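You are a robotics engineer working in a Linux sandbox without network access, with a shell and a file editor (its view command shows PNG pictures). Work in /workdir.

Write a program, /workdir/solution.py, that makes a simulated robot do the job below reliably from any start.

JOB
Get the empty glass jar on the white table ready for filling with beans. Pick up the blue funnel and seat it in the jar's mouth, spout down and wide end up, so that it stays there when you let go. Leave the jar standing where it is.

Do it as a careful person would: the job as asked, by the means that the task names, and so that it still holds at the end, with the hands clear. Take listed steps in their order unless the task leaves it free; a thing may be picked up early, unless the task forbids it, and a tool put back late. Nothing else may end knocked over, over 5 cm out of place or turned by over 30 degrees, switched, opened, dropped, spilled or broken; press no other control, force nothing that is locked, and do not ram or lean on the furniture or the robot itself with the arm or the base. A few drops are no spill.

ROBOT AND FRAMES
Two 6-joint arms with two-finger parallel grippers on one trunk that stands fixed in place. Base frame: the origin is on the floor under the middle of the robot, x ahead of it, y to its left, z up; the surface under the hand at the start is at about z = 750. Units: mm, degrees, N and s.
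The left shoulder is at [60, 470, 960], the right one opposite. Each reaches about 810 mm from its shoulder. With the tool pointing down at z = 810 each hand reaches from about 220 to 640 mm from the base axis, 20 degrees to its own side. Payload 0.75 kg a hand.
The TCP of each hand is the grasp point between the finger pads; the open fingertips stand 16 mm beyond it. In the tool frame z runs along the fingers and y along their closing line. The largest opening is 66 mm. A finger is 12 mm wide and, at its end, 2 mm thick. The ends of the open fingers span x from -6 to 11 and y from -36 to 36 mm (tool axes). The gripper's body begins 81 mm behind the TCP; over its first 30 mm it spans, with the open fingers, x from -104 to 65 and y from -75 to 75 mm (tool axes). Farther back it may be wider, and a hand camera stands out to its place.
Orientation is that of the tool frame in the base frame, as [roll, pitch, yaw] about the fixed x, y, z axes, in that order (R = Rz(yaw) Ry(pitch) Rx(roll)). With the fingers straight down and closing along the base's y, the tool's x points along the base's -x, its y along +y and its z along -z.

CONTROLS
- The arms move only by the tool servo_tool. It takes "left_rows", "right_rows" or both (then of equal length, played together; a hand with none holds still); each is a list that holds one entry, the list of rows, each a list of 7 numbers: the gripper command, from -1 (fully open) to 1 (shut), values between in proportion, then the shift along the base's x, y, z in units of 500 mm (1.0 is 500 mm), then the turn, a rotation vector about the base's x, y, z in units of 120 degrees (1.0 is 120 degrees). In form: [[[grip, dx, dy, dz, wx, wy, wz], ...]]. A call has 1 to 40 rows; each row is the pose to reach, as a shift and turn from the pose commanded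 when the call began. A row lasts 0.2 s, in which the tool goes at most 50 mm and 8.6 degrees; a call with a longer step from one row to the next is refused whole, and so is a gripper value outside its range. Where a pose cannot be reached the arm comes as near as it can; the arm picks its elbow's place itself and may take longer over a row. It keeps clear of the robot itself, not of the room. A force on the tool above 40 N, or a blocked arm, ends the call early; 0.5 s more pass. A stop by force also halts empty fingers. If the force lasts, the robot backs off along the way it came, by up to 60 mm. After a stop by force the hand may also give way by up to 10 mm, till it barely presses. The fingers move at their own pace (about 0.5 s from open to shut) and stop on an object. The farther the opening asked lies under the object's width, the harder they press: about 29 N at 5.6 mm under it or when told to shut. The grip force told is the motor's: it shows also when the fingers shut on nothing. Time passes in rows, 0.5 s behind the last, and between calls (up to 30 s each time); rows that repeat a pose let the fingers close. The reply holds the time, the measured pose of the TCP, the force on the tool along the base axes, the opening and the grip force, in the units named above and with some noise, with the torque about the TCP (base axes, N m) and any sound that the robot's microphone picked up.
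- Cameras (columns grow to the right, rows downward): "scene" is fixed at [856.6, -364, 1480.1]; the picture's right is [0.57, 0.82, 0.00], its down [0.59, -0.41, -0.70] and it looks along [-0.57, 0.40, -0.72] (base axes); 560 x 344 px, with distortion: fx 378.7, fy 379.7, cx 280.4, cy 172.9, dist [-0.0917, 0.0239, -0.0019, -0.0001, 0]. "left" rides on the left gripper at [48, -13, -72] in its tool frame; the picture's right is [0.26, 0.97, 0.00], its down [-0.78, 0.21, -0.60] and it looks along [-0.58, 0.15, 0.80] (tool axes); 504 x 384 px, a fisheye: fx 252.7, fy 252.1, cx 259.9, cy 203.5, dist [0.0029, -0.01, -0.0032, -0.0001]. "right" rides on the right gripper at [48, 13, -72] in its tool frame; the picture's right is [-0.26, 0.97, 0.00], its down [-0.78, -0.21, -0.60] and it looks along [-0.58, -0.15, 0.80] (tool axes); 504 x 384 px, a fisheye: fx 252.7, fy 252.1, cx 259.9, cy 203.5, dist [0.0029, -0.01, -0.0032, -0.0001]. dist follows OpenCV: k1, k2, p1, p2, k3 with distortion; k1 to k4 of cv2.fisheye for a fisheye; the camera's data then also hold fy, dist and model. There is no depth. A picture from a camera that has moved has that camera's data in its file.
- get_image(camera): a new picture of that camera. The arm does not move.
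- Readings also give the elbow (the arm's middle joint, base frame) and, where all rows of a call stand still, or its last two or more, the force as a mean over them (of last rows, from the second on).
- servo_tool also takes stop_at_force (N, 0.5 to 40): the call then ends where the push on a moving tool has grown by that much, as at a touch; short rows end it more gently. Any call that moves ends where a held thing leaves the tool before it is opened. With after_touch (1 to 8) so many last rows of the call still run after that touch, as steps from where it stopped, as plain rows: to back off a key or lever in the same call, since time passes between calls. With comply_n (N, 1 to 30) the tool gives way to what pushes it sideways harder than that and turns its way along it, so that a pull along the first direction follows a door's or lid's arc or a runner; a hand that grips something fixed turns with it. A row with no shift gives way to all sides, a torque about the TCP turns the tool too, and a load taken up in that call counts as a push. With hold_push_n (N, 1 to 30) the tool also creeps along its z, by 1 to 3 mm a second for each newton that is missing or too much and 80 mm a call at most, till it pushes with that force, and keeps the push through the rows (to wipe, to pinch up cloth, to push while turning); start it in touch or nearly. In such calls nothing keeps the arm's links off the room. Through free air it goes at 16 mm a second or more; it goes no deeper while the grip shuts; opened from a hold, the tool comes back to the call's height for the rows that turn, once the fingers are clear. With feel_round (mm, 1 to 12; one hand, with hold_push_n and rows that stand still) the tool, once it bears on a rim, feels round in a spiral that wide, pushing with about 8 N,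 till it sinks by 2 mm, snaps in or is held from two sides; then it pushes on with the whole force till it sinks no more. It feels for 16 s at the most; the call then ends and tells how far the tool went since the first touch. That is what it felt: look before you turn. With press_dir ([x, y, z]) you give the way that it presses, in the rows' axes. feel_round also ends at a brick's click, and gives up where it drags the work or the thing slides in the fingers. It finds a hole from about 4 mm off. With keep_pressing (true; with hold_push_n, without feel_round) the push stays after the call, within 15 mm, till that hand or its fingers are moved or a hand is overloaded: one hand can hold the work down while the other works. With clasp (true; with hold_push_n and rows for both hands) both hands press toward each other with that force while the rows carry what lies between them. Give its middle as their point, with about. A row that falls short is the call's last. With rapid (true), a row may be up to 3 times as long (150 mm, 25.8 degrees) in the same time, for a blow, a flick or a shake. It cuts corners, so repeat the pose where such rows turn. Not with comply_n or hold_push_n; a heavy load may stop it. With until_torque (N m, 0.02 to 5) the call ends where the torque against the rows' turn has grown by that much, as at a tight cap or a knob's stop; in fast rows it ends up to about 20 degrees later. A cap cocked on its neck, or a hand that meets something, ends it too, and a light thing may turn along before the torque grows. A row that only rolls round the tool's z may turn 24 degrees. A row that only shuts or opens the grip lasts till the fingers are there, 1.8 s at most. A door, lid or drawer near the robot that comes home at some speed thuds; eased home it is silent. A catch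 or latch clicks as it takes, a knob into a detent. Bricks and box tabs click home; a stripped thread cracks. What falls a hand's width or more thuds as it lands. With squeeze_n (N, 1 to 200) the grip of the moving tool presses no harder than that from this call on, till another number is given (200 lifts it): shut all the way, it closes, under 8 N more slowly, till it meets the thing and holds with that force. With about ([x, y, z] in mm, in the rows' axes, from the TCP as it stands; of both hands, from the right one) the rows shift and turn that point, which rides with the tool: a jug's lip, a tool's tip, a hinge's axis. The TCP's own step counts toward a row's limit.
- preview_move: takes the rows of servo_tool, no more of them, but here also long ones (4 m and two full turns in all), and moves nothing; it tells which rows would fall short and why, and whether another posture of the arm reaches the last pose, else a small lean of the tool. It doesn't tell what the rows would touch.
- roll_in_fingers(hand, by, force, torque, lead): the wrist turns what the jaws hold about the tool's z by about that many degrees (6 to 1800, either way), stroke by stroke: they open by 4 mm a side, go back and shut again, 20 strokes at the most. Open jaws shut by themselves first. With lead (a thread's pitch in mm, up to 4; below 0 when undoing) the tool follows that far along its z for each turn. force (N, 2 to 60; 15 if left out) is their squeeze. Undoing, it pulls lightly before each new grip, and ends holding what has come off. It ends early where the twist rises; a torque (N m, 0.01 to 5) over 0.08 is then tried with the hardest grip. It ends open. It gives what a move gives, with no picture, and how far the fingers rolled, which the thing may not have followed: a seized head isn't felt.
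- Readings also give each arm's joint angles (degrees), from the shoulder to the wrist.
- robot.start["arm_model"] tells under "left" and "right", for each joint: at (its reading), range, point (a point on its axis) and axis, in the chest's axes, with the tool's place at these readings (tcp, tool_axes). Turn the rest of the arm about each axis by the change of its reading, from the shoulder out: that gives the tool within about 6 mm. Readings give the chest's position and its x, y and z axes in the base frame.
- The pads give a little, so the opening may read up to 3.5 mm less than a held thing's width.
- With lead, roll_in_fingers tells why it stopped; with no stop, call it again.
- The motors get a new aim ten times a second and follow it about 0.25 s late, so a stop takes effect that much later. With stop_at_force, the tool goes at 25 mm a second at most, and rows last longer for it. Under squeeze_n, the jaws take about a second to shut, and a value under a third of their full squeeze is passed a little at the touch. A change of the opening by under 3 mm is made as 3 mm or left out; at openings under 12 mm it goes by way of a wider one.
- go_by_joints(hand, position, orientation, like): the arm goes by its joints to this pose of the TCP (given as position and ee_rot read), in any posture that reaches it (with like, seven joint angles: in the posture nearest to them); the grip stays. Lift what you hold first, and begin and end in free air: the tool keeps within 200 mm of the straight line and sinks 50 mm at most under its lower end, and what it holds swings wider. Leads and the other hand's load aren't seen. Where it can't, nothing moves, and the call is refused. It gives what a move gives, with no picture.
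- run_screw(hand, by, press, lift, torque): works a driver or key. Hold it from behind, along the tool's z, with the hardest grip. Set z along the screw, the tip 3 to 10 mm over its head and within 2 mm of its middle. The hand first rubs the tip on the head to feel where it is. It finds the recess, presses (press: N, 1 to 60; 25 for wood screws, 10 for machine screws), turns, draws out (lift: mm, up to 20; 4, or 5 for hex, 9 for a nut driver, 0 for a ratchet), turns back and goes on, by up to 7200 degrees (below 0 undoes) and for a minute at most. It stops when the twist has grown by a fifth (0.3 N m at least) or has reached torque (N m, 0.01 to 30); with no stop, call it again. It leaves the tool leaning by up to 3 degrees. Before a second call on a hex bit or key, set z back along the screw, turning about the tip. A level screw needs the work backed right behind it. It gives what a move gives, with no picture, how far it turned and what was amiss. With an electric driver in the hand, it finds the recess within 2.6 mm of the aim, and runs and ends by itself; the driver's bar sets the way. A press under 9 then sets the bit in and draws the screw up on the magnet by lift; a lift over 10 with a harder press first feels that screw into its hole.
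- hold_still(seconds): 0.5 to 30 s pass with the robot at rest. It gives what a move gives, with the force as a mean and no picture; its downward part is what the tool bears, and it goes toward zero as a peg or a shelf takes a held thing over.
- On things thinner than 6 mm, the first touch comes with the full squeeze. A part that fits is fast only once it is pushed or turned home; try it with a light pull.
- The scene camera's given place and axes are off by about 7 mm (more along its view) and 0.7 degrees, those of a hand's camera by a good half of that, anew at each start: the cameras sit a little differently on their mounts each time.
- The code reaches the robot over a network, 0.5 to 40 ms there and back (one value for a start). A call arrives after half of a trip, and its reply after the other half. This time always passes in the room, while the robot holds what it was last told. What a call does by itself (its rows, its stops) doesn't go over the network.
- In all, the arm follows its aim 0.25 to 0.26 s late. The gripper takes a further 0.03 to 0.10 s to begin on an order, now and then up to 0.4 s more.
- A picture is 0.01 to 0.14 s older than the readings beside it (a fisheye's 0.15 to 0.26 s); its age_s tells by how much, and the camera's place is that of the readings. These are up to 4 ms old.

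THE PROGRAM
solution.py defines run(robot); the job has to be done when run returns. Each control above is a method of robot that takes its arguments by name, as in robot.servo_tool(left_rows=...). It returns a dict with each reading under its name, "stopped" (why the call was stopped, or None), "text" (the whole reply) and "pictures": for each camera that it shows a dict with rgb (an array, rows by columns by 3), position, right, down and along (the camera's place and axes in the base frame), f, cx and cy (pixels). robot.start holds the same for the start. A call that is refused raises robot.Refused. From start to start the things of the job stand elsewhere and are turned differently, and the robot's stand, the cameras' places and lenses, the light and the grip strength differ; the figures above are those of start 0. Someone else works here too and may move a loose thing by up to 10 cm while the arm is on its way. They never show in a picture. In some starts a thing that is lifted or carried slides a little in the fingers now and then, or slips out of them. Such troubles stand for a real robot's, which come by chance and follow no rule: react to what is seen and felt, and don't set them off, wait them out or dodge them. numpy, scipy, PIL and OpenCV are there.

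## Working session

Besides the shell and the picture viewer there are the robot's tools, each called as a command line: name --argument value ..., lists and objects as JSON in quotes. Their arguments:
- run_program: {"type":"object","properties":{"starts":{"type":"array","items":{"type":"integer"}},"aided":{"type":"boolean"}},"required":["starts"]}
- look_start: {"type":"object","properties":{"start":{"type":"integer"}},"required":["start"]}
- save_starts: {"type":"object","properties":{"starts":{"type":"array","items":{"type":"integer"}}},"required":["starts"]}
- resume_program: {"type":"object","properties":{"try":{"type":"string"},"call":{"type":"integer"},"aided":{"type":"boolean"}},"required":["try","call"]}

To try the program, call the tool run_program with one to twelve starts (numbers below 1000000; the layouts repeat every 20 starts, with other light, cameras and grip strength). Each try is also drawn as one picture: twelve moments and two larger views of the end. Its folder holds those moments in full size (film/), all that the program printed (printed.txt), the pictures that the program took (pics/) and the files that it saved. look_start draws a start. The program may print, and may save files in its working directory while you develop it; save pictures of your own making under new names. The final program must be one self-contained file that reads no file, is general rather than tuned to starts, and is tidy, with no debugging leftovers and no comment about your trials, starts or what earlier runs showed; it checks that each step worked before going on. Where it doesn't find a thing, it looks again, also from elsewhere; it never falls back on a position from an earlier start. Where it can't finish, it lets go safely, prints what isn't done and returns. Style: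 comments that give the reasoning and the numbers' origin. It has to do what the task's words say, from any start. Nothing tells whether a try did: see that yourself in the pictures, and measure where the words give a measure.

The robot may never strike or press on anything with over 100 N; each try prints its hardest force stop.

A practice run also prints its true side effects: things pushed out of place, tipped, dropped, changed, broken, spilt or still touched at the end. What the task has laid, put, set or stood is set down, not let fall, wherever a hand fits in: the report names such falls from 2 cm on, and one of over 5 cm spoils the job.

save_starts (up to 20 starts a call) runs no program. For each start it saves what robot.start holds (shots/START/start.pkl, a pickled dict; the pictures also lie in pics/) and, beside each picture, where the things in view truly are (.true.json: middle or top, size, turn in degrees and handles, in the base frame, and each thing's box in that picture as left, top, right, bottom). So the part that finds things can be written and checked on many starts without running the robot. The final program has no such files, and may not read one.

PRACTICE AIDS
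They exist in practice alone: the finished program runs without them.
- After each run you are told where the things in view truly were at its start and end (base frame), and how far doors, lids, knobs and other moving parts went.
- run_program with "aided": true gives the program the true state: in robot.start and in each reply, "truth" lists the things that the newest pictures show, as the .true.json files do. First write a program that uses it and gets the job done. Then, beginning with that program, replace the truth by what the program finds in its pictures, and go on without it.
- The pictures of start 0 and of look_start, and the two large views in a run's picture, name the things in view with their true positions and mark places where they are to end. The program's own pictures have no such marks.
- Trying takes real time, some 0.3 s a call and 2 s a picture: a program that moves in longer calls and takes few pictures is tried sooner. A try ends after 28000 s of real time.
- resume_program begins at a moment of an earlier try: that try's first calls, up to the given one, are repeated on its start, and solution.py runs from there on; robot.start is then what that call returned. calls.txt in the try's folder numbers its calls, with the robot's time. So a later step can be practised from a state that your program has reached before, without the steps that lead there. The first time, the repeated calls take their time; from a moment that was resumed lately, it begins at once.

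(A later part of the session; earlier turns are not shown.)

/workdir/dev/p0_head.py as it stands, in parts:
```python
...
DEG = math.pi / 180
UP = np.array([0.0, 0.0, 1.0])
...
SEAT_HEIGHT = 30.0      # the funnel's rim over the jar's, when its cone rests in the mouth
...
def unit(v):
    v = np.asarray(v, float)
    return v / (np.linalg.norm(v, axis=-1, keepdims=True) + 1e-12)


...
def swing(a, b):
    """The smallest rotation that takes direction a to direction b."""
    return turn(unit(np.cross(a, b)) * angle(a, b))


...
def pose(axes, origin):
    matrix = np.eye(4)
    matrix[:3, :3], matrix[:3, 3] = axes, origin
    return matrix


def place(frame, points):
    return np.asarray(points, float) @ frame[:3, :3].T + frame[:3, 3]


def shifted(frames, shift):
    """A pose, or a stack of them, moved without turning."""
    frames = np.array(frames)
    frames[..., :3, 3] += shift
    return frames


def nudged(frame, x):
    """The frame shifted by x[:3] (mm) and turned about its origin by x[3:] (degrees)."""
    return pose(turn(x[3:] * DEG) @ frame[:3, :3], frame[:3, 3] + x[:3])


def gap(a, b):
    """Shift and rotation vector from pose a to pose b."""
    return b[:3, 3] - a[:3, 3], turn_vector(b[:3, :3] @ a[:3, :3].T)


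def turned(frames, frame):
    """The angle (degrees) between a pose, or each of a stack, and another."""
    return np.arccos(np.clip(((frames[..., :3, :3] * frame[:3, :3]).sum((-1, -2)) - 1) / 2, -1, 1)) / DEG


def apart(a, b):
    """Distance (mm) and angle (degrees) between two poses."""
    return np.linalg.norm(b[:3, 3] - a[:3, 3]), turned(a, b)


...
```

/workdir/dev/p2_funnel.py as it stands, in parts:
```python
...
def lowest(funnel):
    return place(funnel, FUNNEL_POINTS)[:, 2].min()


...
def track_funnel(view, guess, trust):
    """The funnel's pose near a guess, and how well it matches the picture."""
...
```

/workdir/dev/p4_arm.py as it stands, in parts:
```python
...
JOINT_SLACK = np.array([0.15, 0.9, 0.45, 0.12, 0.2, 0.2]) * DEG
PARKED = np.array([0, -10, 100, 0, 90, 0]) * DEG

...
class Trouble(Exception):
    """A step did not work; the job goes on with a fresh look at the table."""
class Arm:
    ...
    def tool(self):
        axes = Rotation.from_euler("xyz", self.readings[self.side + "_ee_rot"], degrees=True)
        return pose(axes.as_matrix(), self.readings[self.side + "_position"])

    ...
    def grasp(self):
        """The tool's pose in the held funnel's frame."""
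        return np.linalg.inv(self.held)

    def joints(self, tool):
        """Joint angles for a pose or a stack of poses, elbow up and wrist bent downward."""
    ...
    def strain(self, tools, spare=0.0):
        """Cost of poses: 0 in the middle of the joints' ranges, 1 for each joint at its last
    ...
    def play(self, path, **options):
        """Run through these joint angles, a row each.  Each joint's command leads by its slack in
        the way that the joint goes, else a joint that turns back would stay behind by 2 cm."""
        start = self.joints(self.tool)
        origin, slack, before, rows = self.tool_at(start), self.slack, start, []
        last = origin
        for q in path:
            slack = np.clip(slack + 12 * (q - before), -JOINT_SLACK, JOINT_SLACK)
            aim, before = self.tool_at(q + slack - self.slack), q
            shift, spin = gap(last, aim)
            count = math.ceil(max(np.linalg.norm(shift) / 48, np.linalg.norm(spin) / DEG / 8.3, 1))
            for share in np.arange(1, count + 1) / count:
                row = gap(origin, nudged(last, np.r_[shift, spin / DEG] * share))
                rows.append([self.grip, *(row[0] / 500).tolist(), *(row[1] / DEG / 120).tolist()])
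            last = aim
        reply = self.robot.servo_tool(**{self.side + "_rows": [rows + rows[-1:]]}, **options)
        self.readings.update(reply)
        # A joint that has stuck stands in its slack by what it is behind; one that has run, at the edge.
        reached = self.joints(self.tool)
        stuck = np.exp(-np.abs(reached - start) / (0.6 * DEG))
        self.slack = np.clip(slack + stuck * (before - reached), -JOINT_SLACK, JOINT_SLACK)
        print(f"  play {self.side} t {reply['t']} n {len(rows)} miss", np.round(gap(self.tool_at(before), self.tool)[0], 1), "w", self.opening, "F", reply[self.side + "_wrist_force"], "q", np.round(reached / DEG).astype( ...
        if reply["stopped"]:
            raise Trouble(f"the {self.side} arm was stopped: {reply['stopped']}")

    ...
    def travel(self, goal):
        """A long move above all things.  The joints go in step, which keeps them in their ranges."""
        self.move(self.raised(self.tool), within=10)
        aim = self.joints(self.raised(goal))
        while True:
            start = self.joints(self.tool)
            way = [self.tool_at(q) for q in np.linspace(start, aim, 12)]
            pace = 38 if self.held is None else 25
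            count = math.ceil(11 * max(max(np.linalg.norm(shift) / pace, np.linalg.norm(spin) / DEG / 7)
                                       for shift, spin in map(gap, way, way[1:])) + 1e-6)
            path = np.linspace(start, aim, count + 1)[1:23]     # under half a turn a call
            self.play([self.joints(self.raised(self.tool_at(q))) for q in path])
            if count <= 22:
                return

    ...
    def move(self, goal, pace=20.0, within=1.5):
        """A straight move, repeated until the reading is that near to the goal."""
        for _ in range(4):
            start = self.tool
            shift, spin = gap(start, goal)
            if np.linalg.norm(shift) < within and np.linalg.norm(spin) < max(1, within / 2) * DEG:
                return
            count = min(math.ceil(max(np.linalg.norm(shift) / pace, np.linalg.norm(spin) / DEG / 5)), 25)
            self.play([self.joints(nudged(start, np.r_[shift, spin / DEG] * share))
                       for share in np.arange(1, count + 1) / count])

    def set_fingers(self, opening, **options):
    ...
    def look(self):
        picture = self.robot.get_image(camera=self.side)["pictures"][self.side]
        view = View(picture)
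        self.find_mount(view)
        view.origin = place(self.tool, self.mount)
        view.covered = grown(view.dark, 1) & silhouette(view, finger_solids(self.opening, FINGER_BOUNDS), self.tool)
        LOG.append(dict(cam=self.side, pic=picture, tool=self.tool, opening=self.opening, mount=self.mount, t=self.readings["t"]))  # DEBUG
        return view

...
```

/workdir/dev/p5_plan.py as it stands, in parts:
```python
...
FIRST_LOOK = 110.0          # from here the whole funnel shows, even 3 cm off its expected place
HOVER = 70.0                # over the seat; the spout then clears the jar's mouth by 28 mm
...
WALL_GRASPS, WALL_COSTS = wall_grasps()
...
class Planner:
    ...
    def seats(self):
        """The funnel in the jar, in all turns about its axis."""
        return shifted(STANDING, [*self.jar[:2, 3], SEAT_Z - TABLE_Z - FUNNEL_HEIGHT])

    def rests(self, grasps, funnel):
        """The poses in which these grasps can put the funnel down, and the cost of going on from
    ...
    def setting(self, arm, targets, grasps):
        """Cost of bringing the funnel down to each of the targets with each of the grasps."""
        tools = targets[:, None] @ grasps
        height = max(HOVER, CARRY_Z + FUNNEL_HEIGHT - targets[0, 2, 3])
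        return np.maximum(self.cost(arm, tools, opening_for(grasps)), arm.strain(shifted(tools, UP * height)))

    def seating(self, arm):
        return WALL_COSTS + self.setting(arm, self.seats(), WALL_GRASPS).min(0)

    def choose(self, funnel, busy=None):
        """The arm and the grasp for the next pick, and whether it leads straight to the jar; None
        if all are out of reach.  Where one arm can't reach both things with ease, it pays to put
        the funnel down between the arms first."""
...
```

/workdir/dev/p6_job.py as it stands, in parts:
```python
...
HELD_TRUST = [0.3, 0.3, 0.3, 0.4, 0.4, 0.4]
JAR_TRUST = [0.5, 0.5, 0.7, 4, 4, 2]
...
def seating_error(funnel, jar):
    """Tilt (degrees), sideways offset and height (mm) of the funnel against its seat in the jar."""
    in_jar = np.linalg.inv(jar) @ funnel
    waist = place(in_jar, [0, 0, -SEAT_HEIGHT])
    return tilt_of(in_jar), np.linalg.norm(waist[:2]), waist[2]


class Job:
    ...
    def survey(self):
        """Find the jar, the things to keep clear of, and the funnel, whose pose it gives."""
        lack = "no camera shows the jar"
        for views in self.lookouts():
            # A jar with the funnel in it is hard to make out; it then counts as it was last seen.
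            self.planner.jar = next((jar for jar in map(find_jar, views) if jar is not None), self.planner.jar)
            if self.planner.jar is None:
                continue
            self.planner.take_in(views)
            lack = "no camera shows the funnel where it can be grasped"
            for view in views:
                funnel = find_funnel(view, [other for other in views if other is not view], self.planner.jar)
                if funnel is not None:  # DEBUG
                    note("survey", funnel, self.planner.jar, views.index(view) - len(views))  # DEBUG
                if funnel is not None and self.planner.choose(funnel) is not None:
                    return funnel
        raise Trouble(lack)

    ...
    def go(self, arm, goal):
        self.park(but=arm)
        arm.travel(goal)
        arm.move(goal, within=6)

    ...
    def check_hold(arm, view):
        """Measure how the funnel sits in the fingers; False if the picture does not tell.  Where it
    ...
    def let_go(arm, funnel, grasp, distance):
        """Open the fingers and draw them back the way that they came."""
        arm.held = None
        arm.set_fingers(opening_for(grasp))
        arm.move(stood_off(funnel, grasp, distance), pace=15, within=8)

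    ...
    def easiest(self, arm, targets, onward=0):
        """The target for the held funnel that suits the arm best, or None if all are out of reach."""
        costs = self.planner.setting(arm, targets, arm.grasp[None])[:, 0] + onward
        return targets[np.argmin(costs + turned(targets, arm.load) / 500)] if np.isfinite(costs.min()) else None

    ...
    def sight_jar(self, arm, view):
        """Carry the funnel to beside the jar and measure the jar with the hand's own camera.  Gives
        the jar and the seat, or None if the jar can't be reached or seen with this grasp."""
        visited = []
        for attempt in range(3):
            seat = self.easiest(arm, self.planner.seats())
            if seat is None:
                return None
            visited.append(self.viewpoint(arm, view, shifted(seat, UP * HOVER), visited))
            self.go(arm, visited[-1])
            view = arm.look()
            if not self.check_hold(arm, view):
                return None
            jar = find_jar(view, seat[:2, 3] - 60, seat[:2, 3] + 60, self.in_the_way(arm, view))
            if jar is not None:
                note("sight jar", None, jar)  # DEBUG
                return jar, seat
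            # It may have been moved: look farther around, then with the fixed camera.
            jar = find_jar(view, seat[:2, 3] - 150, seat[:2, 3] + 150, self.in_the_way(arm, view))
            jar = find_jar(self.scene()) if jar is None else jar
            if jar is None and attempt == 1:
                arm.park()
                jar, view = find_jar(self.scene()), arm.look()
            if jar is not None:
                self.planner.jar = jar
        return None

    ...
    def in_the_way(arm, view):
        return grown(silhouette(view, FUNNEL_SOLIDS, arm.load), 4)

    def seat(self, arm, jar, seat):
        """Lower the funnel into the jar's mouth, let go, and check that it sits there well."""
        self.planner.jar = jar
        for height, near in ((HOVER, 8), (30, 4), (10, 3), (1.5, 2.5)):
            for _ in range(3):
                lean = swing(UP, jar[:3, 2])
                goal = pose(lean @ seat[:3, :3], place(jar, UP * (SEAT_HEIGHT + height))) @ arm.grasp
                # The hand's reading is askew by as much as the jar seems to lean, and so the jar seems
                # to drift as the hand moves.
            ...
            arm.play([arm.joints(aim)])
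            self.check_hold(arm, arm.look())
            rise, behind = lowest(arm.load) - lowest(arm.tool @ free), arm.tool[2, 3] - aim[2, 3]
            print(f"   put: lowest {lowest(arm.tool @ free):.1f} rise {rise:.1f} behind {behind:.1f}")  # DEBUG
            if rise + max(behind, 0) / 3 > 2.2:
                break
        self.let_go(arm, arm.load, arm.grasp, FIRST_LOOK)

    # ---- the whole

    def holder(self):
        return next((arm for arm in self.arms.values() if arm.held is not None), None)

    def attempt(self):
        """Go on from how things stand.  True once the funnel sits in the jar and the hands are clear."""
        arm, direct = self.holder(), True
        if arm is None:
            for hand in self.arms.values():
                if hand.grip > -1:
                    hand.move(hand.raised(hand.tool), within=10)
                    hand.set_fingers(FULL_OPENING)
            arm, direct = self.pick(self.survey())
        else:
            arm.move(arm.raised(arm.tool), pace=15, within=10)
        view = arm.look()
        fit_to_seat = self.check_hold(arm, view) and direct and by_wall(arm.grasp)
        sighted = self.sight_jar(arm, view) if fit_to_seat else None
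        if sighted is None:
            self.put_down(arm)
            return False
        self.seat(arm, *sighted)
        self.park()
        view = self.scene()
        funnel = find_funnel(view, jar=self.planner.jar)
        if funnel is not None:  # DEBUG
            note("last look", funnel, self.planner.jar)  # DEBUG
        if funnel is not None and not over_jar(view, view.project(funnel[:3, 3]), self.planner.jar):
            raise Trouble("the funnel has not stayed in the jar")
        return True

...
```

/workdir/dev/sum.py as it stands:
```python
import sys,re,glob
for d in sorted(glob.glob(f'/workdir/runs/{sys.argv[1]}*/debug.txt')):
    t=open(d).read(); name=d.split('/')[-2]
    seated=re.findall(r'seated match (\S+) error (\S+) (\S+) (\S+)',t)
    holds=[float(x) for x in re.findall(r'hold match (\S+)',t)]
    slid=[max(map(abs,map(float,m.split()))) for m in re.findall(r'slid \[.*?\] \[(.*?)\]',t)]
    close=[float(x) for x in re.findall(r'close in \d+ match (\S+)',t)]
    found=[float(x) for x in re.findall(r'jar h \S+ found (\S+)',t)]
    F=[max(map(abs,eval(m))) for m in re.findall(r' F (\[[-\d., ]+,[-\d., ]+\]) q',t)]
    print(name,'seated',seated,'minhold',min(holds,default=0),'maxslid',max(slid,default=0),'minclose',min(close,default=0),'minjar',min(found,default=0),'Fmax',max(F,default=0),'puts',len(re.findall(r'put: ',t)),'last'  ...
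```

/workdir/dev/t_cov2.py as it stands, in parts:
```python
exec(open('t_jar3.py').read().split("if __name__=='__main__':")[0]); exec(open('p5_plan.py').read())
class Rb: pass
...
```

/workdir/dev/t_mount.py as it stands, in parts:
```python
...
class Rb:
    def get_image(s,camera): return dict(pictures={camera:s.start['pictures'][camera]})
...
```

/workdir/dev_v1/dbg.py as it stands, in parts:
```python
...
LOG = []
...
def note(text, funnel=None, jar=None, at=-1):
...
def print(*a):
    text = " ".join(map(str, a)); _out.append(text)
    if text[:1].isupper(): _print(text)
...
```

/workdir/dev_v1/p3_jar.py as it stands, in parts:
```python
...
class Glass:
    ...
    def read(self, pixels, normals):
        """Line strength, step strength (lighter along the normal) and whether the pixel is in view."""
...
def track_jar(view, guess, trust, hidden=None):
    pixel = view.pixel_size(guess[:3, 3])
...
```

```bash
cd /workdir/dev; python - <<'E'
s=open('p6_job.py').read()
a=s.index('    def seat(self, arm, jar, seat):'); b=s.index('    # ---- the whole')
new='''    def seat(self, arm, seat):
        """Lower the funnel into the jar's mouth, let go, and check that it sits there well."""
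        jar = self.planner.jar

        def over_seat(height):
            """The tool's pose for this height, and the jar's as it will seem from there.  The hand's
            reading is askew by as much as the jar seems to lean, so the jar drifts as the hand moves."""
            lean = swing(UP, jar[:3, 2])
            goal = pose(lean @ seat[:3, :3], place(jar, UP * (SEAT_HEIGHT + height))) @ arm.grasp
            shift = gap(arm.tool, goal)[0]
            return shifted([goal, jar], lean.T @ shift - shift)

        for height, near in ((HOVER, 8), (30, 4), (13, 2.5)):
            for _ in range(3):
                goal, expected = over_seat(height)
                arm.move(goal, pace=12, within=near * 0.7)
                view = arm.look()
                if not self.check_hold(arm, view):
                    raise Trouble("the funnel has shifted in the fingers")
                jar, found, seen = track_jar(view, expected, JAR_TRUST, self.in_the_way(arm, view))
                tilt, offset, above = seating_error(arm.load, jar)
                note(f"jar h {height} found {found:.2f} seen {seen:.2f} moved {np.round(gap(expected, jar)[0], 1)} error {tilt:.1f} {offset:.1f} {above:.1f}", None, jar)  # DEBUG
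                if seen > 0.1 and found < 0.2:
                    raise Trouble("the jar is not where it was a moment ago")
                if tilt < 3 and offset < near and abs(above - height) < near + 1:
                    break
        # Pressing on would cock the funnel and drag the jar, so it is let go at the first touch.
        goal, jar = over_seat(1)
        self.lower(arm, goal)
        funnel = arm.load
        self.let_go(arm, funnel, arm.grasp, 60)
        funnel, match = track_funnel(arm.look(), funnel, HELD_TRUST)
        tilt, offset, above = seating_error(funnel, jar)
        note(f"seated match {match:.2f} error {tilt:.1f} {offset:.1f} {above:.1f}", funnel)  # DEBUG
        if match < 0.5 or tilt > 9 or offset > 12 or abs(above) > 10:
            raise Trouble("the funnel does not sit well")

    def put_down(self, arm):
        """Stand the funnel on its spout, or lay it on its side if it is held by the spout."""
        target = self.easiest(arm, *self.planner.rests(arm.grasp, self.picked_at))
        if target is None:
            raise Trouble("no bare spot is within this arm's reach")
        self.go(arm, shifted(target, UP * 40) @ arm.grasp)
        self.check_hold(arm, arm.look())
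        # The table is met within 18 mm of where the hand's reading has it.
        arm.move(shifted(target, UP * 18) @ arm.grasp, pace=10, within=3)
        self.check_hold(arm, arm.look())
        self.lower(arm, shifted(arm.tool, -UP * 36))
        self.let_go(arm, arm.load, arm.grasp, FIRST_LOOK)

    def lower(self, arm, goal):
        """Go to the goal in 3 mm steps, or until the funnel touches.  The force reading is too rough
        to tell that.  It shows as the funnel riding up in the fingers, or the hand staying behind
        its aim; in free air these come to about 0.5 and 3 mm."""
        free, start = arm.held, arm.tool
        for aim in between(start, goal, math.ceil(apart(start, goal)[0] / 3)):
            arm.play([arm.joints(aim)])
            self.check_hold(arm, arm.look())
            rise, behind = lowest(arm.load) - lowest(arm.tool @ free), arm.tool[2, 3] - aim[2, 3]
            print(f"   put: lowest {lowest(arm.tool @ free):.1f} rise {rise:.1f} behind {behind:.1f}")  # DEBUG
            if rise + max(behind, 0) / 3 > 2.2:
                return

'''
s=s[:a]+new+s[b:]
s=s.replace('''        """Carry the funnel to beside the jar and measure the jar with the hand's own camera.  Gives
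        the jar and the seat, or None if the jar can't be reached or seen with this grasp."""''','''        """Carry the funnel to beside the jar and measure the jar with the hand's own camera.  Gives
        the seat, or None if the jar can't be reached or seen with this grasp."""''')
s=s.replace('''            if jar is not None:
                note("sight jar", None, jar)  # DEBUG
                return jar, seat
''','''            if jar is not None:
                note("sight jar", None, jar)  # DEBUG
                self.planner.jar = jar
                seat[:2, 3] = jar[:2, 3]
                if np.isfinite(arm.strain(shifted(seat, UP * HOVER) @ arm.grasp, spare=0.4)):
                    return seat
                continue
''')
s=s.replace('''        sighted = self.sight_jar(arm, view) if fit_to_seat else None
        if sighted is None:
            self.put_down(arm)
            return False
        self.seat(arm, *sighted)
''','''        seat = self.sight_jar(arm, view) if fit_to_seat else None
        if seat is None:
            self.put_down(arm)
            return False
        self.seat(arm, seat)
''')
s=s.replace('''            # A jar with the funnel in it is hard to make out; it then counts as it was last seen.
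            self.planner.jar = next((jar for jar in map(find_jar, views) if jar is not None), self.planner.jar)
            if self.planner.jar is None:
''','''            # A closer look at the jar still counts if this one agrees with it, or if the jar is hard to
            # make out, as it is with the funnel in it.
            jar = next((jar for jar in map(find_jar, views) if jar is not None), self.planner.jar)
            if self.planner.jar is None or apart(jar, self.planner.jar)[0] > 35:
                self.planner.jar = jar
            if jar is None:
''')
open('p6_job.py','w').write(s)

s=open('p5_plan.py').read()
s=s.replace('''    def seating(self, arm):
        return WALL_COSTS + self.setting(arm, self.seats(), WALL_GRASPS).min(0)
''','''    def seating(self, arm):
        """Cost of seating with each wall grasp.  The jar may stand 2 cm farther off than it seems."""
        away = 20 * unit((self.jar[:3, 3] - arm.shoulder) * [1, 1, 0])
        near, far = (self.setting(arm, shifted(self.seats(), shift), WALL_GRASPS).min(0) for shift in (0, away))
        return WALL_COSTS + np.minimum((near + far) / 2, near + 1.5)
''')
open('p5_plan.py','w').write(s)

s=open('p0_head.py').read()
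s=s.replace('''def turned(frames, frame):''','''def between(a, b, count):
    """Poses in this many even steps from a to b."""
    shift, spin = gap(a, b)
    return [nudged(a, np.r_[shift, spin / DEG] * (step + 1) / count) for step in range(count)]


def turned(frames, frame):''')
open('p0_head.py','w').write(s)

s=open('p4_arm.py').read()
s=s.replace('''            shift, spin = gap(last, aim)
            count = math.ceil(max(np.linalg.norm(shift) / 48, np.linalg.norm(spin) / DEG / 8.3, 1))
            for share in np.arange(1, count + 1) / count:
                row = gap(origin, nudged(last, np.r_[shift, spin / DEG] * share))
                rows.append([self.grip, *(row[0] / 500).tolist(), *(row[1] / DEG / 120).tolist()])
''','''            for step in between(last, aim, math.ceil(max(*np.divide(apart(last, aim), LONGEST_ROW), 1))):
                shift, spin = gap(origin, step)
                rows.append([self.grip, *(shift / 500).tolist(), *(spin / DEG / 120).tolist()])
''')
s=s.replace('''            count = math.ceil(11 * max(max(np.linalg.norm(shift) / pace, np.linalg.norm(spin) / DEG / 7)
                                       for shift, spin in map(gap, way, way[1:])) + 1e-6)
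''','''            count = math.ceil(11 * np.divide(list(map(apart, way, way[1:])), (pace, 7)).max() + 1e-6)
''')
s=s.replace('''            start = self.tool
            shift, spin = gap(start, goal)
            if np.linalg.norm(shift) < within and np.linalg.norm(spin) < max(1, within / 2) * DEG:
                return
            count = min(math.ceil(max(np.linalg.norm(shift) / pace, np.linalg.norm(spin) / DEG / 5)), 25)
            self.play([self.joints(nudged(start, np.r_[shift, spin / DEG] * share))
                       for share in np.arange(1, count + 1) / count])
''','''            distance, degrees = apart(self.tool, goal)
            if distance < within and degrees < max(1, within / 2):
                return
            count = min(math.ceil(max(distance / pace, degrees / 5)), 25)
            self.play([self.joints(step) for step in between(self.tool, goal, count)])
''')
s=s.replace('''PARKED = np''','''LONGEST_ROW = (48, 8.3)     # mm and degrees, just under what servo_tool takes
PARKED = np''')
s=s.replace('''        picture = self.robot.get_image(camera=self.side)["pictures"][self.side]
''','''        picture = self.robot.get_image(camera=self.side)["pictures"][self.side]
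''')
open('p4_arm.py','w').write(s)
E
grep -n "seat\[:2, 3\] = " p6_job.py; cat >> dbg.py <<'E'
_run1 = run
def run(robot):
    class Spy:
        def __getattr__(self, name):
            f = getattr(robot, name)
            if name != "get_image": return f
            def call(**k):
                r = f(**k)
                T = {t["name"]: t for t in r.get("truth") or []}
                if "funnel" in T: print(f"   true [{len(LOG)}]", T["funnel"]["centre"], "tilt", T["funnel"].get("tilt"), "yaw", T["funnel"].get("yaw"), "jar", T.get("glass jar", {}).get("centre"))
                return r
            return call
    _run1(Spy())
E
./build.sh
```

```text
215:                seat[:2, 3] = jar[:2, 3]
1336 ../solution.py
```

run_program --starts '[106,113,107,116,117,118,119,120]' --aided true

```text
start 106: the program ran to its end; ended at 106 s after 98 calls; force stops 0; side effects: none; picture: runs/019_start106/film.png
truly, at the start (base frame, mm): funnel middle [563.0, 96.0, 786.0], turned -66.0 degrees; glass jar middle [478.0, -139.0, 806.0], turned -177.0 degrees; glass stopper middle [502.0, -413.0, 772.0], turned -90.0 degrees; bowl middle [664.0, -135.0, 779.0], turned -90.0 degrees
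truly, at the end (base frame, mm): funnel middle [475.0, -136.0, 856.0], turned -31.0 degrees; sponge middle [315.0, 566.0, 766.0]; bowl middle [475.0, 565.0, 779.0], turned -90.0 degrees; glass stopper middle [502.0, -413.0, 772.0], turned -90.0 degrees; flour scoop middle [192.0, -745.0, 771.0], turned -10.0 degrees; kitchen scale middle [419.0, -746.0, 759.0], turned -92.0 degrees
truly, parts that move: kitchen scale tare button slides from 0 (shut) to 2 (open) mm: -0 at the start, -0 to -0 on the way, -0 at the end
The funnel sits in the jar's mouth.

start 113: the program ran to its end; ended at 81 s after 63 calls; force stops 0; side effects: none; picture: runs/019_start113/film.png
truly, at the start (base frame, mm): funnel middle [528.0, 327.0, 786.0], turned -82.0 degrees; jar top [411.0, -55.0, 756.0], turned -63.0 degrees; glass jar middle [411.0, -55.0, 806.0], turned -63.0 degrees; bowl middle [475.0, 615.0, 779.0], turned -90.0 degrees; sponge middle [315.0, 616.0, 766.0]; bowl middle [602.0, 37.0, 779.0], turned -90.0 degrees
truly, at the end (base frame, mm): funnel middle [407.0, -57.0, 856.0], turned 33.0 degrees; jar top [411.0, -55.0, 756.0], turned -63.0 degrees; sponge middle [315.0, 616.0, 766.0]; bowl middle [475.0, 615.0, 779.0], turned -90.0 degrees; glass stopper middle [502.0, -363.0, 772.0], turned -90.0 degrees; flour scoop middle [192.0, -695.0, 771.0], turned -10.0 degrees; kitchen scale middle [419.0, -696.0, 759.0], turned -92.0 degrees; kitchen scale tare button middle [331.0, -748.0, 769.0], slid to -0.0 (shut 0.0, open 2.0)
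truly, parts that move: kitchen scale tare button slides from 0 (shut) to 2 (open) mm: -0 at the start, -0 to -0 on the way, -0 at the end
Looking again: the funnel is not where it was a moment ago
The funnel sits in the jar's mouth.

start 107: the program ran to its end; ended at 169 s after 153 calls; force stops 0; side effects: none; picture: runs/019_start107/film.png
truly, at the start (base frame, mm): funnel middle [551.0, 139.0, 786.0], turned -74.0 degrees; glass jar middle [561.0, -65.0, 806.0], turned 91.0 degrees; glass stopper middle [552.0, -413.0, 772.0], turned -90.0 degrees
truly, at the end (base frame, mm): funnel middle [562.0, -59.0, 856.0], turned -107.0 degrees; sponge middle [365.0, 566.0, 766.0]; bowl middle [525.0, 565.0, 779.0], turned -90.0 degrees; glass stopper middle [552.0, -413.0, 772.0], turned -90.0 degrees; flour scoop middle [242.0, -745.0, 771.0], turned -10.0 degrees
truly, parts that move: kitchen scale tare button slides from 0 (shut) to 2 (open) mm: -0 at the start, -0 to -0 on the way, -0 at the end
Looking again: the funnel is not where it was a moment ago
Looking again: the funnel does not sit well
The funnel sits in the jar's mouth.

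start 116: the program ran to its end; ended at 103 s after 100 calls; force stops 0; side effects: none; picture: runs/019_start116/film.png
truly, at the start (base frame, mm): funnel middle [455.0, 133.0, 786.0], turned -91.0 degrees; jar top [407.0, -256.0, 756.0], turned -61.0 degrees; glass jar middle [407.0, -256.0, 806.0], turned -61.0 degrees; glass stopper middle [502.0, -413.0, 772.0], turned -90.0 degrees; bowl middle [602.0, -203.0, 779.0], turned -90.0 degrees
truly, at the end (base frame, mm): funnel middle [405.0, -252.0, 855.0], turned -86.0 degrees; glass jar middle [407.0, -256.0, 806.0], turned -61.0 degrees; glass stopper middle [502.0, -413.0, 772.0], turned -90.0 degrees; flour scoop middle [192.0, -745.0, 771.0], turned -10.0 degrees; kitchen scale middle [419.0, -746.0, 759.0], turned -92.0 degrees; kitchen scale tare button middle [332.0, -798.0, 769.0], slid to -0.0 (shut 0.0, open 2.0)
truly, parts that move: kitchen scale tare button slides from 0 (shut) to 2 (open) mm: -0 at the start, -0 to -0 on the way, -0 at the end
The funnel sits in the jar's mouth.

start 117: the program ran to its end; ended at 73 s after 61 calls; force stops 0; side effects: none; picture: runs/019_start117/film.png
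truly, at the start (base frame, mm): funnel middle [302.0, 118.0, 786.0], turned 164.0 degrees; jar top [386.0, -156.0, 756.0], turned -130.0 degrees; glass jar middle [386.0, -156.0, 806.0], turned -130.0 degrees; bowl middle [586.0, -135.0, 779.0], turned -90.0 degrees
truly, at the end (base frame, mm): funnel middle [390.0, -158.0, 856.0], turned 157.0 degrees; sponge middle [415.0, 566.0, 766.0]; bowl middle [575.0, 565.0, 779.0], turned -90.0 degrees; flour scoop middle [292.0, -745.0, 771.0], turned -10.0 degrees; glass stopper middle [602.0, -413.0, 772.0], turned -90.0 degrees; glass jar middle [386.0, -156.0, 806.0], turned -130.0 degrees
Looking again: the funnel is not where it was a moment ago
The funnel sits in the jar's mouth.

start 118: the program ran to its end; ended at 137 s after 118 calls; force stops 0; side effects: none; picture: runs/019_start118/film.png
truly, at the start (base frame, mm): funnel middle [255.0, 14.0, 777.0], turned -94.0 degrees; glass jar middle [336.0, -168.0, 806.0], turned 145.0 degrees; glass stopper middle [552.0, -413.0, 772.0], turned -90.0 degrees; bowl middle [522.0, -135.0, 779.0], turned -90.0 degrees
truly, at the end (base frame, mm): funnel middle [336.0, -164.0, 856.0], turned -98.0 degrees; sponge middle [365.0, 566.0, 766.0]; bowl middle [525.0, 565.0, 779.0], turned -90.0 degrees; glass stopper middle [552.0, -413.0, 772.0], turned -90.0 degrees; glass jar middle [336.0, -168.0, 806.0], turned 145.0 degrees; flour scoop middle [242.0, -745.0, 771.0], turned -10.0 degrees; kitchen scale middle [469.0, -746.0, 759.0], turned -92.0 degrees
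Looking again: the funnel is not where it was a moment ago
The funnel sits in the jar's mouth.

start 119: the program ran to its end; ended at 48 s after 44 calls; force stops 0; side effects: none; picture: runs/019_start119/film.png
truly, at the start (base frame, mm): funnel middle [347.0, -103.0, 786.0], turned 112.0 degrees; jar top [377.0, -273.0, 756.0], turned -129.0 degrees; glass jar middle [377.0, -273.0, 806.0], turned -129.0 degrees; bowl middle [475.0, 565.0, 779.0], turned -90.0 degrees; sponge middle [315.0, 566.0, 766.0]; glass stopper middle [502.0, -413.0, 772.0], turned -90.0 degrees; bowl middle [602.0, -269.0, 779.0], turned -90.0 degrees
truly, at the end (base frame, mm): funnel middle [378.0, -278.0, 856.0], turned 113.0 degrees; sponge middle [315.0, 566.0, 766.0]; glass jar middle [377.0, -273.0, 806.0], turned -129.0 degrees; bowl middle [475.0, 565.0, 779.0], turned -90.0 degrees; glass stopper middle [502.0, -413.0, 772.0], turned -90.0 degrees; flour scoop middle [192.0, -745.0, 771.0], turned -10.0 degrees; kitchen scale middle [419.0, -746.0, 759.0], turned -92.0 degrees; kitchen scale tare button middle [331.0, -798.0, 769.0], slid to -0.0 (shut 0.0, open 2.0)
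truly, parts that move: kitchen scale tare button slides from 0 (shut) to 2 (open) mm: -0 at the start, -0 to -0 on the way, -0 at the end
The funnel sits in the jar's mouth.

start 120: the program ran to its end; ended at 72 s after 62 calls; force stops 0; side effects: none; picture: runs/019_start120/film.png
truly, at the start (base frame, mm): funnel middle [512.0, 107.0, 786.0], turned -13.0 degrees; jar top [482.0, -170.0, 756.0], turned 25.0 degrees; glass jar middle [482.0, -170.0, 806.0], turned 25.0 degrees
truly, at the end (base frame, mm): funnel middle [479.0, -174.0, 856.0], turned 60.0 degrees; jar top [482.0, -170.0, 756.0], turned 25.0 degrees; sponge middle [365.0, 566.0, 766.0]; bowl middle [525.0, 565.0, 779.0], turned -90.0 degrees; glass stopper middle [552.0, -413.0, 772.0], turned -90.0 degrees; flour scoop middle [242.0, -745.0, 771.0], turned -10.0 degrees; kitchen scale middle [469.0, -746.0, 759.0], turned -92.0 degrees
truly, parts that move: kitchen scale tare button slides from 0 (shut) to 2 (open) mm: -0 at the start, -0 to -0 on the way, -0 at the end
Looking again: the funnel is not where it was a moment ago
The funnel sits in the jar's mouth.
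```

```bash
cd /workdir/dev; python sum.py 019; for r in ../runs/019_*; do echo $r; awk '/sight jar/{c++} c>=1' $r/debug.txt | grep -E "true|jar h|put:|seated|Look" | cut -c1-110 | sed -E 's/found.*error//; s/\| J.*//; s/yaw.*jar//; s/put: lowest [0-9.]+//; s/\| F.*//' | tail -17 | paste - - ; done
```

```text
019_start106 seated [('0.82', '1.8', '3.2', '3.9')] minhold 0.75 maxslid 4.4 minclose 0.83 minjar 0.5 Fmax 22.5 puts 12 last
019_start107 seated [('0.40', '9.1', '9.7', '-2.5'), ('0.83', '1.7', '4.3', '-0.8')] minhold 0.68 maxslid 6.1 minclose 0.55 minjar 0.39 Fmax 23.3 puts 18 last
019_start113 seated [('0.81', '1.8', '2.0', '-0.9')] minhold 0.78 maxslid 2.3 minclose 0.0 minjar 0.4 Fmax 24.4 puts 5 last
019_start116 seated [('0.80', '3.6', '1.5', '-1.8')] minhold 0.78 maxslid 3.7 minclose 0.8 minjar 0.53 Fmax 19.9 puts 13 last
019_start117 seated [('0.80', '2.9', '3.0', '0.2')] minhold 0.79 maxslid 6.7 minclose 0.74 minjar 0.46 Fmax 22.6 puts 4 last
019_start118 seated [('0.78', '1.3', '3.1', '-1.5')] minhold 0.77 maxslid 4.4 minclose 0.8 minjar 0.43 Fmax 26.8 puts 13 last
019_start119 seated [('0.78', '0.7', '3.7', '-4.3')] minhold 0.8 maxslid 3.8 minclose 0.88 minjar 0.5 Fmax 15.0 puts 4 last
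019_start120 seated [('0.80', '2.2', '3.1', '-3.6')] minhold 0.6 maxslid 2.1 minclose 0.0 minjar 0.5 Fmax 20.8 puts 5 last
../runs/019_start106
   true [34] [475.0, -137.0, 885.0] tilt 3  [478.0, -139.0, 806.0]	[34] jar h 30  1.2 0.9 31.4 
   true [35] [476.0, -137.0, 867.0] tilt 1  [478.0, -139.0, 806.0]	[35] jar h 13  0.5 1.8 13.8 
   true [36] [476.0, -137.0, 864.0] tilt 1  [478.0, -139.0, 806.0]	    rise 0.0 behind 0.0
   true [37] [476.0, -139.0, 861.0] tilt 1  [478.0, -139.0, 806.0]	    rise 0.0 behind 0.0
   true [38] [475.0, -138.0, 858.0] tilt 0  [478.0, -139.0, 806.0]	    rise 0.2 behind -1.5
   true [39] [474.0, -137.0, 856.0] tilt 0  [478.0, -139.0, 806.0]	    rise 0.3 behind -0.5
   true [40] [475.0, -136.0, 856.0] tilt 1  [478.0, -139.0, 806.0]	    rise 0.6 behind 1.1
   true [41] [475.0, -136.0, 856.0] tilt 1  [478.0, -139.0, 806.0]	[41] seated match 0.82 error 1.8 3.2 3.9 
   true [42] [475.0, -136.0, 856.0] tilt 1  None	
../runs/019_start107
   true [61] [561.0, -60.0, 888.0] tilt 0  [560.0, -64.0, 806.0]	[61] jar h 30  0.1 0.9 31.2 
   true [62] [563.0, -60.0, 870.0] tilt 1  [560.0, -64.0, 806.0]	[62] jar h 13  0.3 0.6 13.8 
   true [63] [562.0, -61.0, 867.0] tilt 1  [560.0, -64.0, 806.0]	    rise -0.1 behind -1.0
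   true [64] [563.0, -60.0, 869.0] tilt 1  [560.0, -64.0, 806.0]	    rise -0.1 behind 4.0
   true [65] [561.0, -60.0, 863.0] tilt 0  [560.0, -64.0, 806.0]	    rise -0.3 behind -0.2
   true [66] [562.0, -61.0, 859.0] tilt 0  [560.0, -64.0, 806.0]	    rise -0.5 behind -0.6
   true [67] [562.0, -58.0, 859.0] tilt 1  [560.0, -64.0, 806.0]	    rise -0.3 behind 1.5
   true [68] [562.0, -59.0, 856.0] tilt 2  [560.0, -64.0, 806.0]	[68] seated match 0.83 error 1.7 4.3 -0.8 
   true [69] [562.0, -59.0, 856.0] tilt 2  None	
../runs/019_start113
   true [19] [404.0, -60.0, 886.0] tilt 2  [411.0, -55.0, 806.0]	[19] jar h 30  0.9 3.4 29.8 
   true [20] [406.0, -60.0, 869.0] tilt 1  [411.0, -55.0, 806.0]	[20] jar h 13  0.2 1.8 13.5 
   true [21] [406.0, -59.0, 866.0] tilt 1  [411.0, -55.0, 806.0]	    rise -0.2 behind -0.6
   true [22] [406.0, -58.0, 860.0] tilt 1  [411.0, -55.0, 806.0]	    rise -0.0 behind -3.6
   true [23] [407.0, -59.0, 865.0] tilt 1  [411.0, -55.0, 806.0]	    rise -0.0 behind 3.4
   true [24] [407.0, -58.0, 859.0] tilt 1  [411.0, -55.0, 806.0]	    rise -0.1 behind -0.4
   true [25] [407.0, -57.0, 856.0] tilt 1  [411.0, -55.0, 806.0]	    rise -0.1 behind -1.2
   true [26] [407.0, -57.0, 856.0] tilt 1  [411.0, -55.0, 806.0]	[26] seated match 0.81 error 1.8 2.0 -0.9 
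   true [27] [407.0, -57.0, 856.0] tilt 1  None	
../runs/019_start116
   true [35] [409.0, -248.0, 924.0] tilt 1  [407.0, -256.0, 806.0]	[35] jar h 70.0  0.8 5.0 67.4 
   true [36] [405.0, -254.0, 887.0] tilt 1  [407.0, -256.0, 806.0]	[36] jar h 30  0.6 2.0 30.3 
   true [37] [407.0, -252.0, 871.0] tilt 0  [407.0, -256.0, 806.0]	[37] jar h 13  0.5 0.7 12.1 
   true [38] [407.0, -252.0, 869.0] tilt 1  [407.0, -256.0, 806.0]	    rise -0.0 behind 1.0
   true [39] [406.0, -252.0, 864.0] tilt 0  [407.0, -256.0, 806.0]	    rise -0.1 behind -0.6
   true [40] [405.0, -253.0, 860.0] tilt 1  [407.0, -256.0, 806.0]	    rise -0.1 behind -1.9
   true [41] [405.0, -252.0, 859.0] tilt 1  [407.0, -256.0, 806.0]	    rise -0.2 behind -0.2
   true [42] [405.0, -252.0, 855.0] tilt 3  [407.0, -256.0, 806.0]	[42] seated match 0.80 error 3.6 1.5 -1.8 
   true [43] [405.0, -252.0, 855.0] tilt 3  [407.0, -256.0, 806.0]	
../runs/019_start117
   true [18] [393.0, -160.0, 927.0] tilt 2  [386.0, -156.0, 806.0]	[18] jar h 70.0  0.9 2.1 70.1 
   true [19] [392.0, -159.0, 887.0] tilt 2  [386.0, -156.0, 806.0]	[19] jar h 30  0.8 1.1 31.5 
   true [20] [391.0, -158.0, 868.0] tilt 2  [386.0, -156.0, 806.0]	[20] jar h 13  0.8 0.1 12.1 
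   true [21] [392.0, -157.0, 865.0] tilt 2  [386.0, -156.0, 806.0]	    rise -0.1 behind 0.5
   true [22] [391.0, -158.0, 861.0] tilt 2  [386.0, -156.0, 806.0]	    rise -0.1 behind -0.7
   true [23] [391.0, -158.0, 859.0] tilt 2  [386.0, -156.0, 806.0]	    rise -0.1 behind 0.4
   true [24] [390.0, -158.0, 857.0] tilt 2  [386.0, -156.0, 806.0]	    rise 0.2 behind 0.9
   true [25] [390.0, -158.0, 856.0] tilt 0  [386.0, -156.0, 806.0]	[25] seated match 0.80 error 2.9 3.0 0.2 
   true [26] [390.0, -158.0, 856.0] tilt 0  [386.0, -156.0, 806.0]	
../runs/019_start118
   true [41] [339.0, -160.0, 926.0] tilt 1  [336.0, -168.0, 806.0]	[41] jar h 70.0  0.4 4.9 69.4 
   true [42] [334.0, -164.0, 887.0] tilt 1  [336.0, -168.0, 806.0]	[42] jar h 30  0.6 2.6 30.9 
   true [43] [335.0, -166.0, 868.0] tilt 1  [336.0, -168.0, 806.0]	[43] jar h 13  0.6 2.0 12.0 
   true [44] [336.0, -163.0, 867.0] tilt 0  [336.0, -168.0, 806.0]	    rise -0.0 behind 1.2
   true [45] [335.0, -165.0, 862.0] tilt 1  [336.0, -168.0, 806.0]	    rise 0.1 behind -0.2
   true [46] [335.0, -165.0, 859.0] tilt 1  [336.0, -168.0, 806.0]	    rise -0.1 behind -0.9
   true [47] [336.0, -163.0, 857.0] tilt 0  [336.0, -168.0, 806.0]	    rise -0.1 behind -0.2
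   true [48] [336.0, -164.0, 856.0] tilt 0  [336.0, -168.0, 806.0]	[48] seated match 0.78 error 1.3 3.1 -1.5 
   true [49] [336.0, -164.0, 856.0] tilt 0  [336.0, -168.0, 806.0]	
../runs/019_start119
   true [12] [379.0, -280.0, 927.0] tilt 2  [377.0, -273.0, 806.0]	[12] jar h 70.0  1.4 3.1 69.1 
   true [13] [380.0, -277.0, 889.0] tilt 1  [377.0, -273.0, 806.0]	[13] jar h 30  0.3 0.9 29.5 
   true [14] [380.0, -278.0, 872.0] tilt 2  [377.0, -273.0, 806.0]	[14] jar h 13  0.4 0.2 12.1 
   true [15] [380.0, -278.0, 869.0] tilt 2  [377.0, -273.0, 806.0]	    rise 0.0 behind -0.1
   true [16] [378.0, -278.0, 865.0] tilt 2  [377.0, -273.0, 806.0]	    rise 0.1 behind -1.8
   true [17] [379.0, -278.0, 863.0] tilt 2  [377.0, -273.0, 806.0]	    rise -0.0 behind -0.6
   true [18] [379.0, -278.0, 861.0] tilt 2  [377.0, -273.0, 806.0]	    rise -0.1 behind 0.8
   true [19] [378.0, -278.0, 856.0] tilt 1  [377.0, -273.0, 806.0]	[19] seated match 0.78 error 0.7 3.7 -4.3 
   true [20] [378.0, -278.0, 856.0] tilt 1  [377.0, -273.0, 806.0]	
../runs/019_start120
   true [19] [477.0, -173.0, 890.0] tilt 2  [482.0, -170.0, 806.0]	[19] jar h 30  0.6 1.3 30.6 
   true [20] [477.0, -173.0, 872.0] tilt 2  [482.0, -170.0, 806.0]	[20] jar h 13  0.4 1.6 12.8 
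   true [21] [478.0, -173.0, 870.0] tilt 2  [482.0, -170.0, 806.0]	    rise 0.0 behind -0.3
   true [22] [477.0, -174.0, 865.0] tilt 2  [482.0, -170.0, 806.0]	    rise -0.0 behind -2.4
   true [23] [478.0, -173.0, 865.0] tilt 2  [482.0, -170.0, 806.0]	    rise 0.1 behind 0.1
   true [24] [478.0, -174.0, 862.0] tilt 2  [482.0, -170.0, 806.0]	    rise 0.0 behind -0.6
   true [25] [479.0, -173.0, 862.0] tilt 2  [482.0, -170.0, 806.0]	    rise 0.0 behind 1.0
   true [26] [479.0, -174.0, 856.0] tilt 1  [482.0, -170.0, 806.0]	[26] seated match 0.80 error 2.2 3.1 -3.6 
   true [27] [479.0, -174.0, 856.0] tilt 1  None	
```

```bash
cd /workdir/dev; for r in 107 117 118; do echo == $r; grep -v -E "^  readings|mount|options|find jar" ../runs/019_start$r/debug.txt | grep -B13 -A1 -E "^Looking" | grep -v "^  play" | cut -c1-170; done; python show.py 019_start107:45,46,47,48,49,50
```

```text
== 107
   true [3] [551.0, 139.0, 786.0] tilt 0 yaw -74.0 jar [561.0, -65.0, 806.0]
   true [4] [551.0, 139.0, 786.0] tilt 0 yaw -74.0 jar [561.0, -65.0, 806.0]
[3] first look | F [548.1 136.7 815.2] ax [3.5 2.5] tilt 4 yaw -70
   true [5] [528.0, 193.0, 786.0] tilt 0 yaw -74.0 jar [561.0, -65.0, 806.0]
[5] close in 80 match 0.92 moved [2.8 0.2] | F [549.9 137.  817.2] ax [3.6 2.7] tilt 4 yaw -70
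   true [6] [524.0, 202.0, 786.0] tilt 0 yaw -74.0 jar [561.0, -65.0, 806.0]
[6] close in 42 match 0.82 moved [67.6  1.6] | F [522.8 198.8 815.3] ax [2.3 1.8] tilt 3 yaw -69
Looking again: the funnel is not where it was a moment ago
--
   put: lowest 828.9 rise -0.2 behind 0.2
   true [46] [561.0, -59.0, 858.0] tilt 1 yaw -107.0 jar [561.0, -65.0, 806.0]
[46] hold match 0.77 w 2.9 slid [ 0.1 -0.2  0.2] [-0.1 -0.4 -0.5] | F [563.9 -63.1 897.1] ax [ 0.2 -2.5] tilt 2 yaw -108
   put: lowest 825.0 rise -0.3 behind -0.7
   true [47] [562.0, -61.0, 856.0] tilt 1 yaw -107.0 jar [561.0, -65.0, 806.0]
[47] hold match 0.73 w 2.9 slid [-0.2 -0.3  0.1] [ 0.1 -0.8 -1. ] | F [564.9 -64.8 895. ] ax [-0.5 -3. ] tilt 3 yaw -107
   put: lowest 822.8 rise -0.4 behind -0.2
   true [48] [562.0, -61.0, 856.0] tilt 1 yaw -107.0 jar [561.0, -65.0, 806.0]
[48] seated match 0.40 error 9.1 9.7 -2.5 | F [564.7 -59.3 891.5] ax [-3.2 -9.3] tilt 10 yaw -100
Looking again: the funnel does not sit well
== 117
   true [3] [302.0, 118.0, 786.0] tilt 0 yaw 164.0 jar [386.0, -156.0, 806.0]
   true [4] [302.0, 118.0, 786.0] tilt 0 yaw 164.0 jar [386.0, -156.0, 806.0]
[3] first look | F [309.7 116.6 818.7] ax [-2.6  1.7] tilt 3 yaw 165
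   true [5] [302.0, 118.0, 786.0] tilt 0 yaw 164.0 jar [386.0, -156.0, 806.0]
[5] close in 80 match 0.90 moved [2.6 0.6] | F [307.8 118.2 817.7] ax [-2.4  2.1] tilt 3 yaw 165
   true [6] [302.0, 78.0, 786.0] tilt 0 yaw 159.0 jar [386.0, -156.0, 806.0]
[6] close in 42 match 0.74 moved [36.8  6.3] | F [308.3  81.5 816.9] ax [-4.8  2.4] tilt 5 yaw 160
Looking again: the funnel is not where it was a moment ago
== 118
[23] survey | F [387.5 -17.3 815.3] ax [-0.6 -2.2] tilt 2 yaw -118 | J [ 346.5 -184.4  873.9] ax [2.6 1.5]
   true [26] [403.0, 2.0, 786.0] tilt 0 yaw -115.0 jar [336.0, -168.0, 806.0]
   true [27] [403.0, 2.0, 786.0] tilt 0 yaw -115.0 jar [336.0, -168.0, 806.0]
[26] first look | F [402.   -8.2 812.1] ax [0.7 0. ] tilt 1 yaw -117
   true [28] [462.0, 24.0, 786.0] tilt 0 yaw -116.0 jar [336.0, -168.0, 806.0]
[28] close in 80 match 0.90 moved [23.7  0.6] | F [424.3  -0.5 814.2] ax [ 1.2 -0.3] tilt 1 yaw -117
Looking again: the funnel is not where it was a moment ago
```

View /workdir/v/z.png

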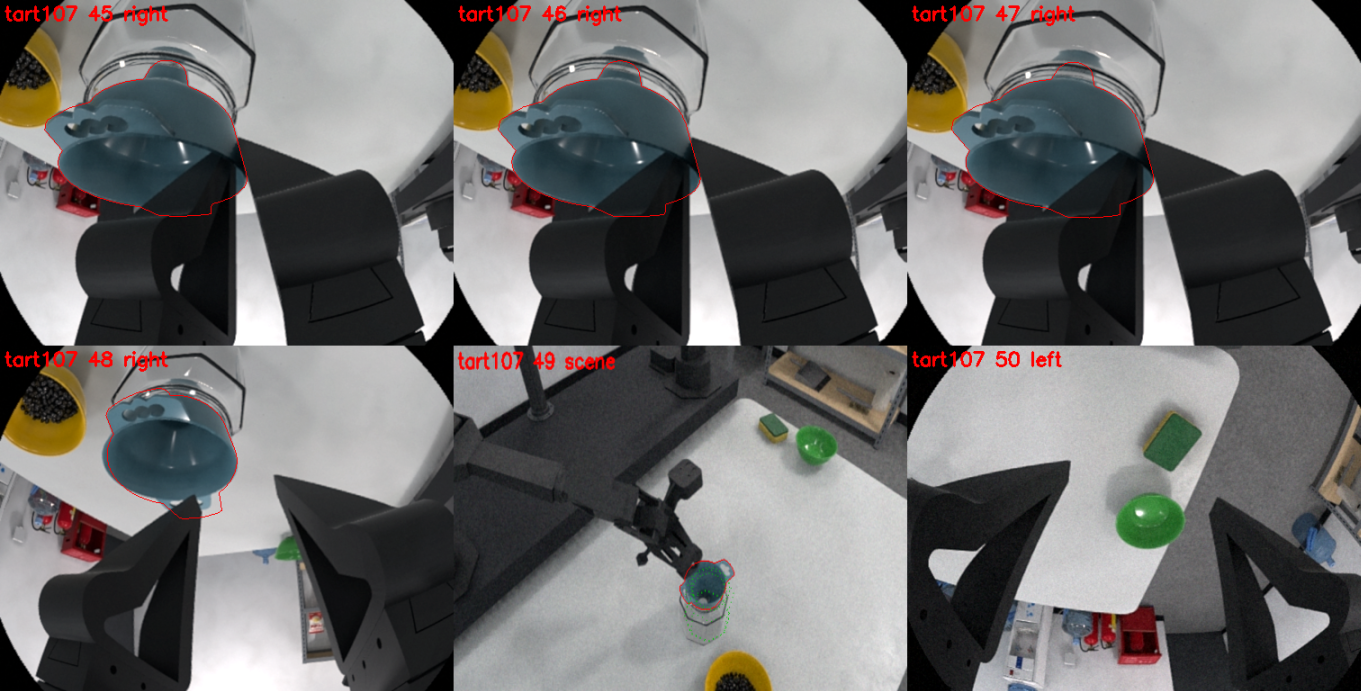

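```bash
cd /workdir/dev; grep -v -E "mount|options" ../runs/019_start107/debug.txt | awk '/\[47\] hold/{c++} c>=1' | head -24 | cut -c1-170
```

```text
[47] hold match 0.73 w 2.9 slid [-0.2 -0.3  0.1] [ 0.1 -0.8 -1. ] | F [564.9 -64.8 895. ] ax [-0.5 -3. ] tilt 3 yaw -107
   put: lowest 822.8 rise -0.4 behind -0.2
  play right t 115.6 n 2 miss [ 0.1 -0.2 -0.8] w 35.7 F [-0.1, -0.2, 4.1] q [ 35  51  56  29  48 -63] 
  play right t 117.3 n 5 miss [-1.5 -0.2 -6.1] w 35.7 F [-0.2, 0.3, -7.0] q [ 33  45  58  27  54 -61] 
   true [48] [562.0, -61.0, 856.0] tilt 1 yaw -107.0 jar [561.0, -65.0, 806.0]
[48] seated match 0.40 error 9.1 9.7 -2.5 | F [564.7 -59.3 891.5] ax [-3.2 -9.3] tilt 10 yaw -100
Looking again: the funnel does not sit well
  play right t 118.8 n 2 miss [ 0.4 -0.3  1.1] w 65.7 F [2.8, 2.9, -7.0] q [ 33  45  58  27  54 -61] 
   true [49] [562.0, -61.0, 856.0] tilt 1 yaw -107.0 jar [561.0, -65.0, 806.0]
   true [50] [562.0, -61.0, 856.0] tilt 1 yaw -107.0 jar [561.0, -65.0, 806.0]
   true [51] [562.0, -61.0, 856.0] tilt 1 yaw -107.0 jar [561.0, -65.0, 806.0]
  find jar None None 0.32
  find jar None None 0.32
  find jar None None 0.32
  readings [(0.67, 0.22, 1, 885), (0.56, 0.08, 26, 883), (0.56, 0.08, 26, 884), (0.53, 0.08, 22, 885), (0.41, 0.04, 22, 824)]
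[49] survey | F [556.4 -64.8 885. ] ax [-1.1  0.4] tilt 1 yaw -109 | J [565.8 -58.  871.8] ax [ 1.3 -1.1]
  play right t 130.3 n 2 miss [2.9 1.2 2.6] w 65.7 F [19.4, 12.7, 2.7] q [ 33  36  65  27  52 -68] 
   true [52] [562.0, -61.0, 856.0] tilt 1 yaw -107.0 jar [561.0, -65.0, 806.0]
   true [53] [562.0, -61.0, 856.0] tilt 1 yaw -107.0 jar [561.0, -65.0, 806.0]
  readings [(0.71, 0.81, 2, 894), (0.7, 0.81, 2, 894)]
  find jar None None 0.32
[52] first look | F [563.2 -61.  894.4] ax [ 1.1 -2.1] tilt 2 yaw -109
  play right t 134.6 n 2 miss [-0.2 -0.   0.4] w 35.7 F [17.1, 9.7, 0.8] q [ 34  36  65  27  52 -68] 
  play right t 135.9 n 3 miss [-1.6 -1.1  5.3] w 35.7 F [-15.2, -8.4, -1.0] q [ 33  39  64  32  51 -71] 
```

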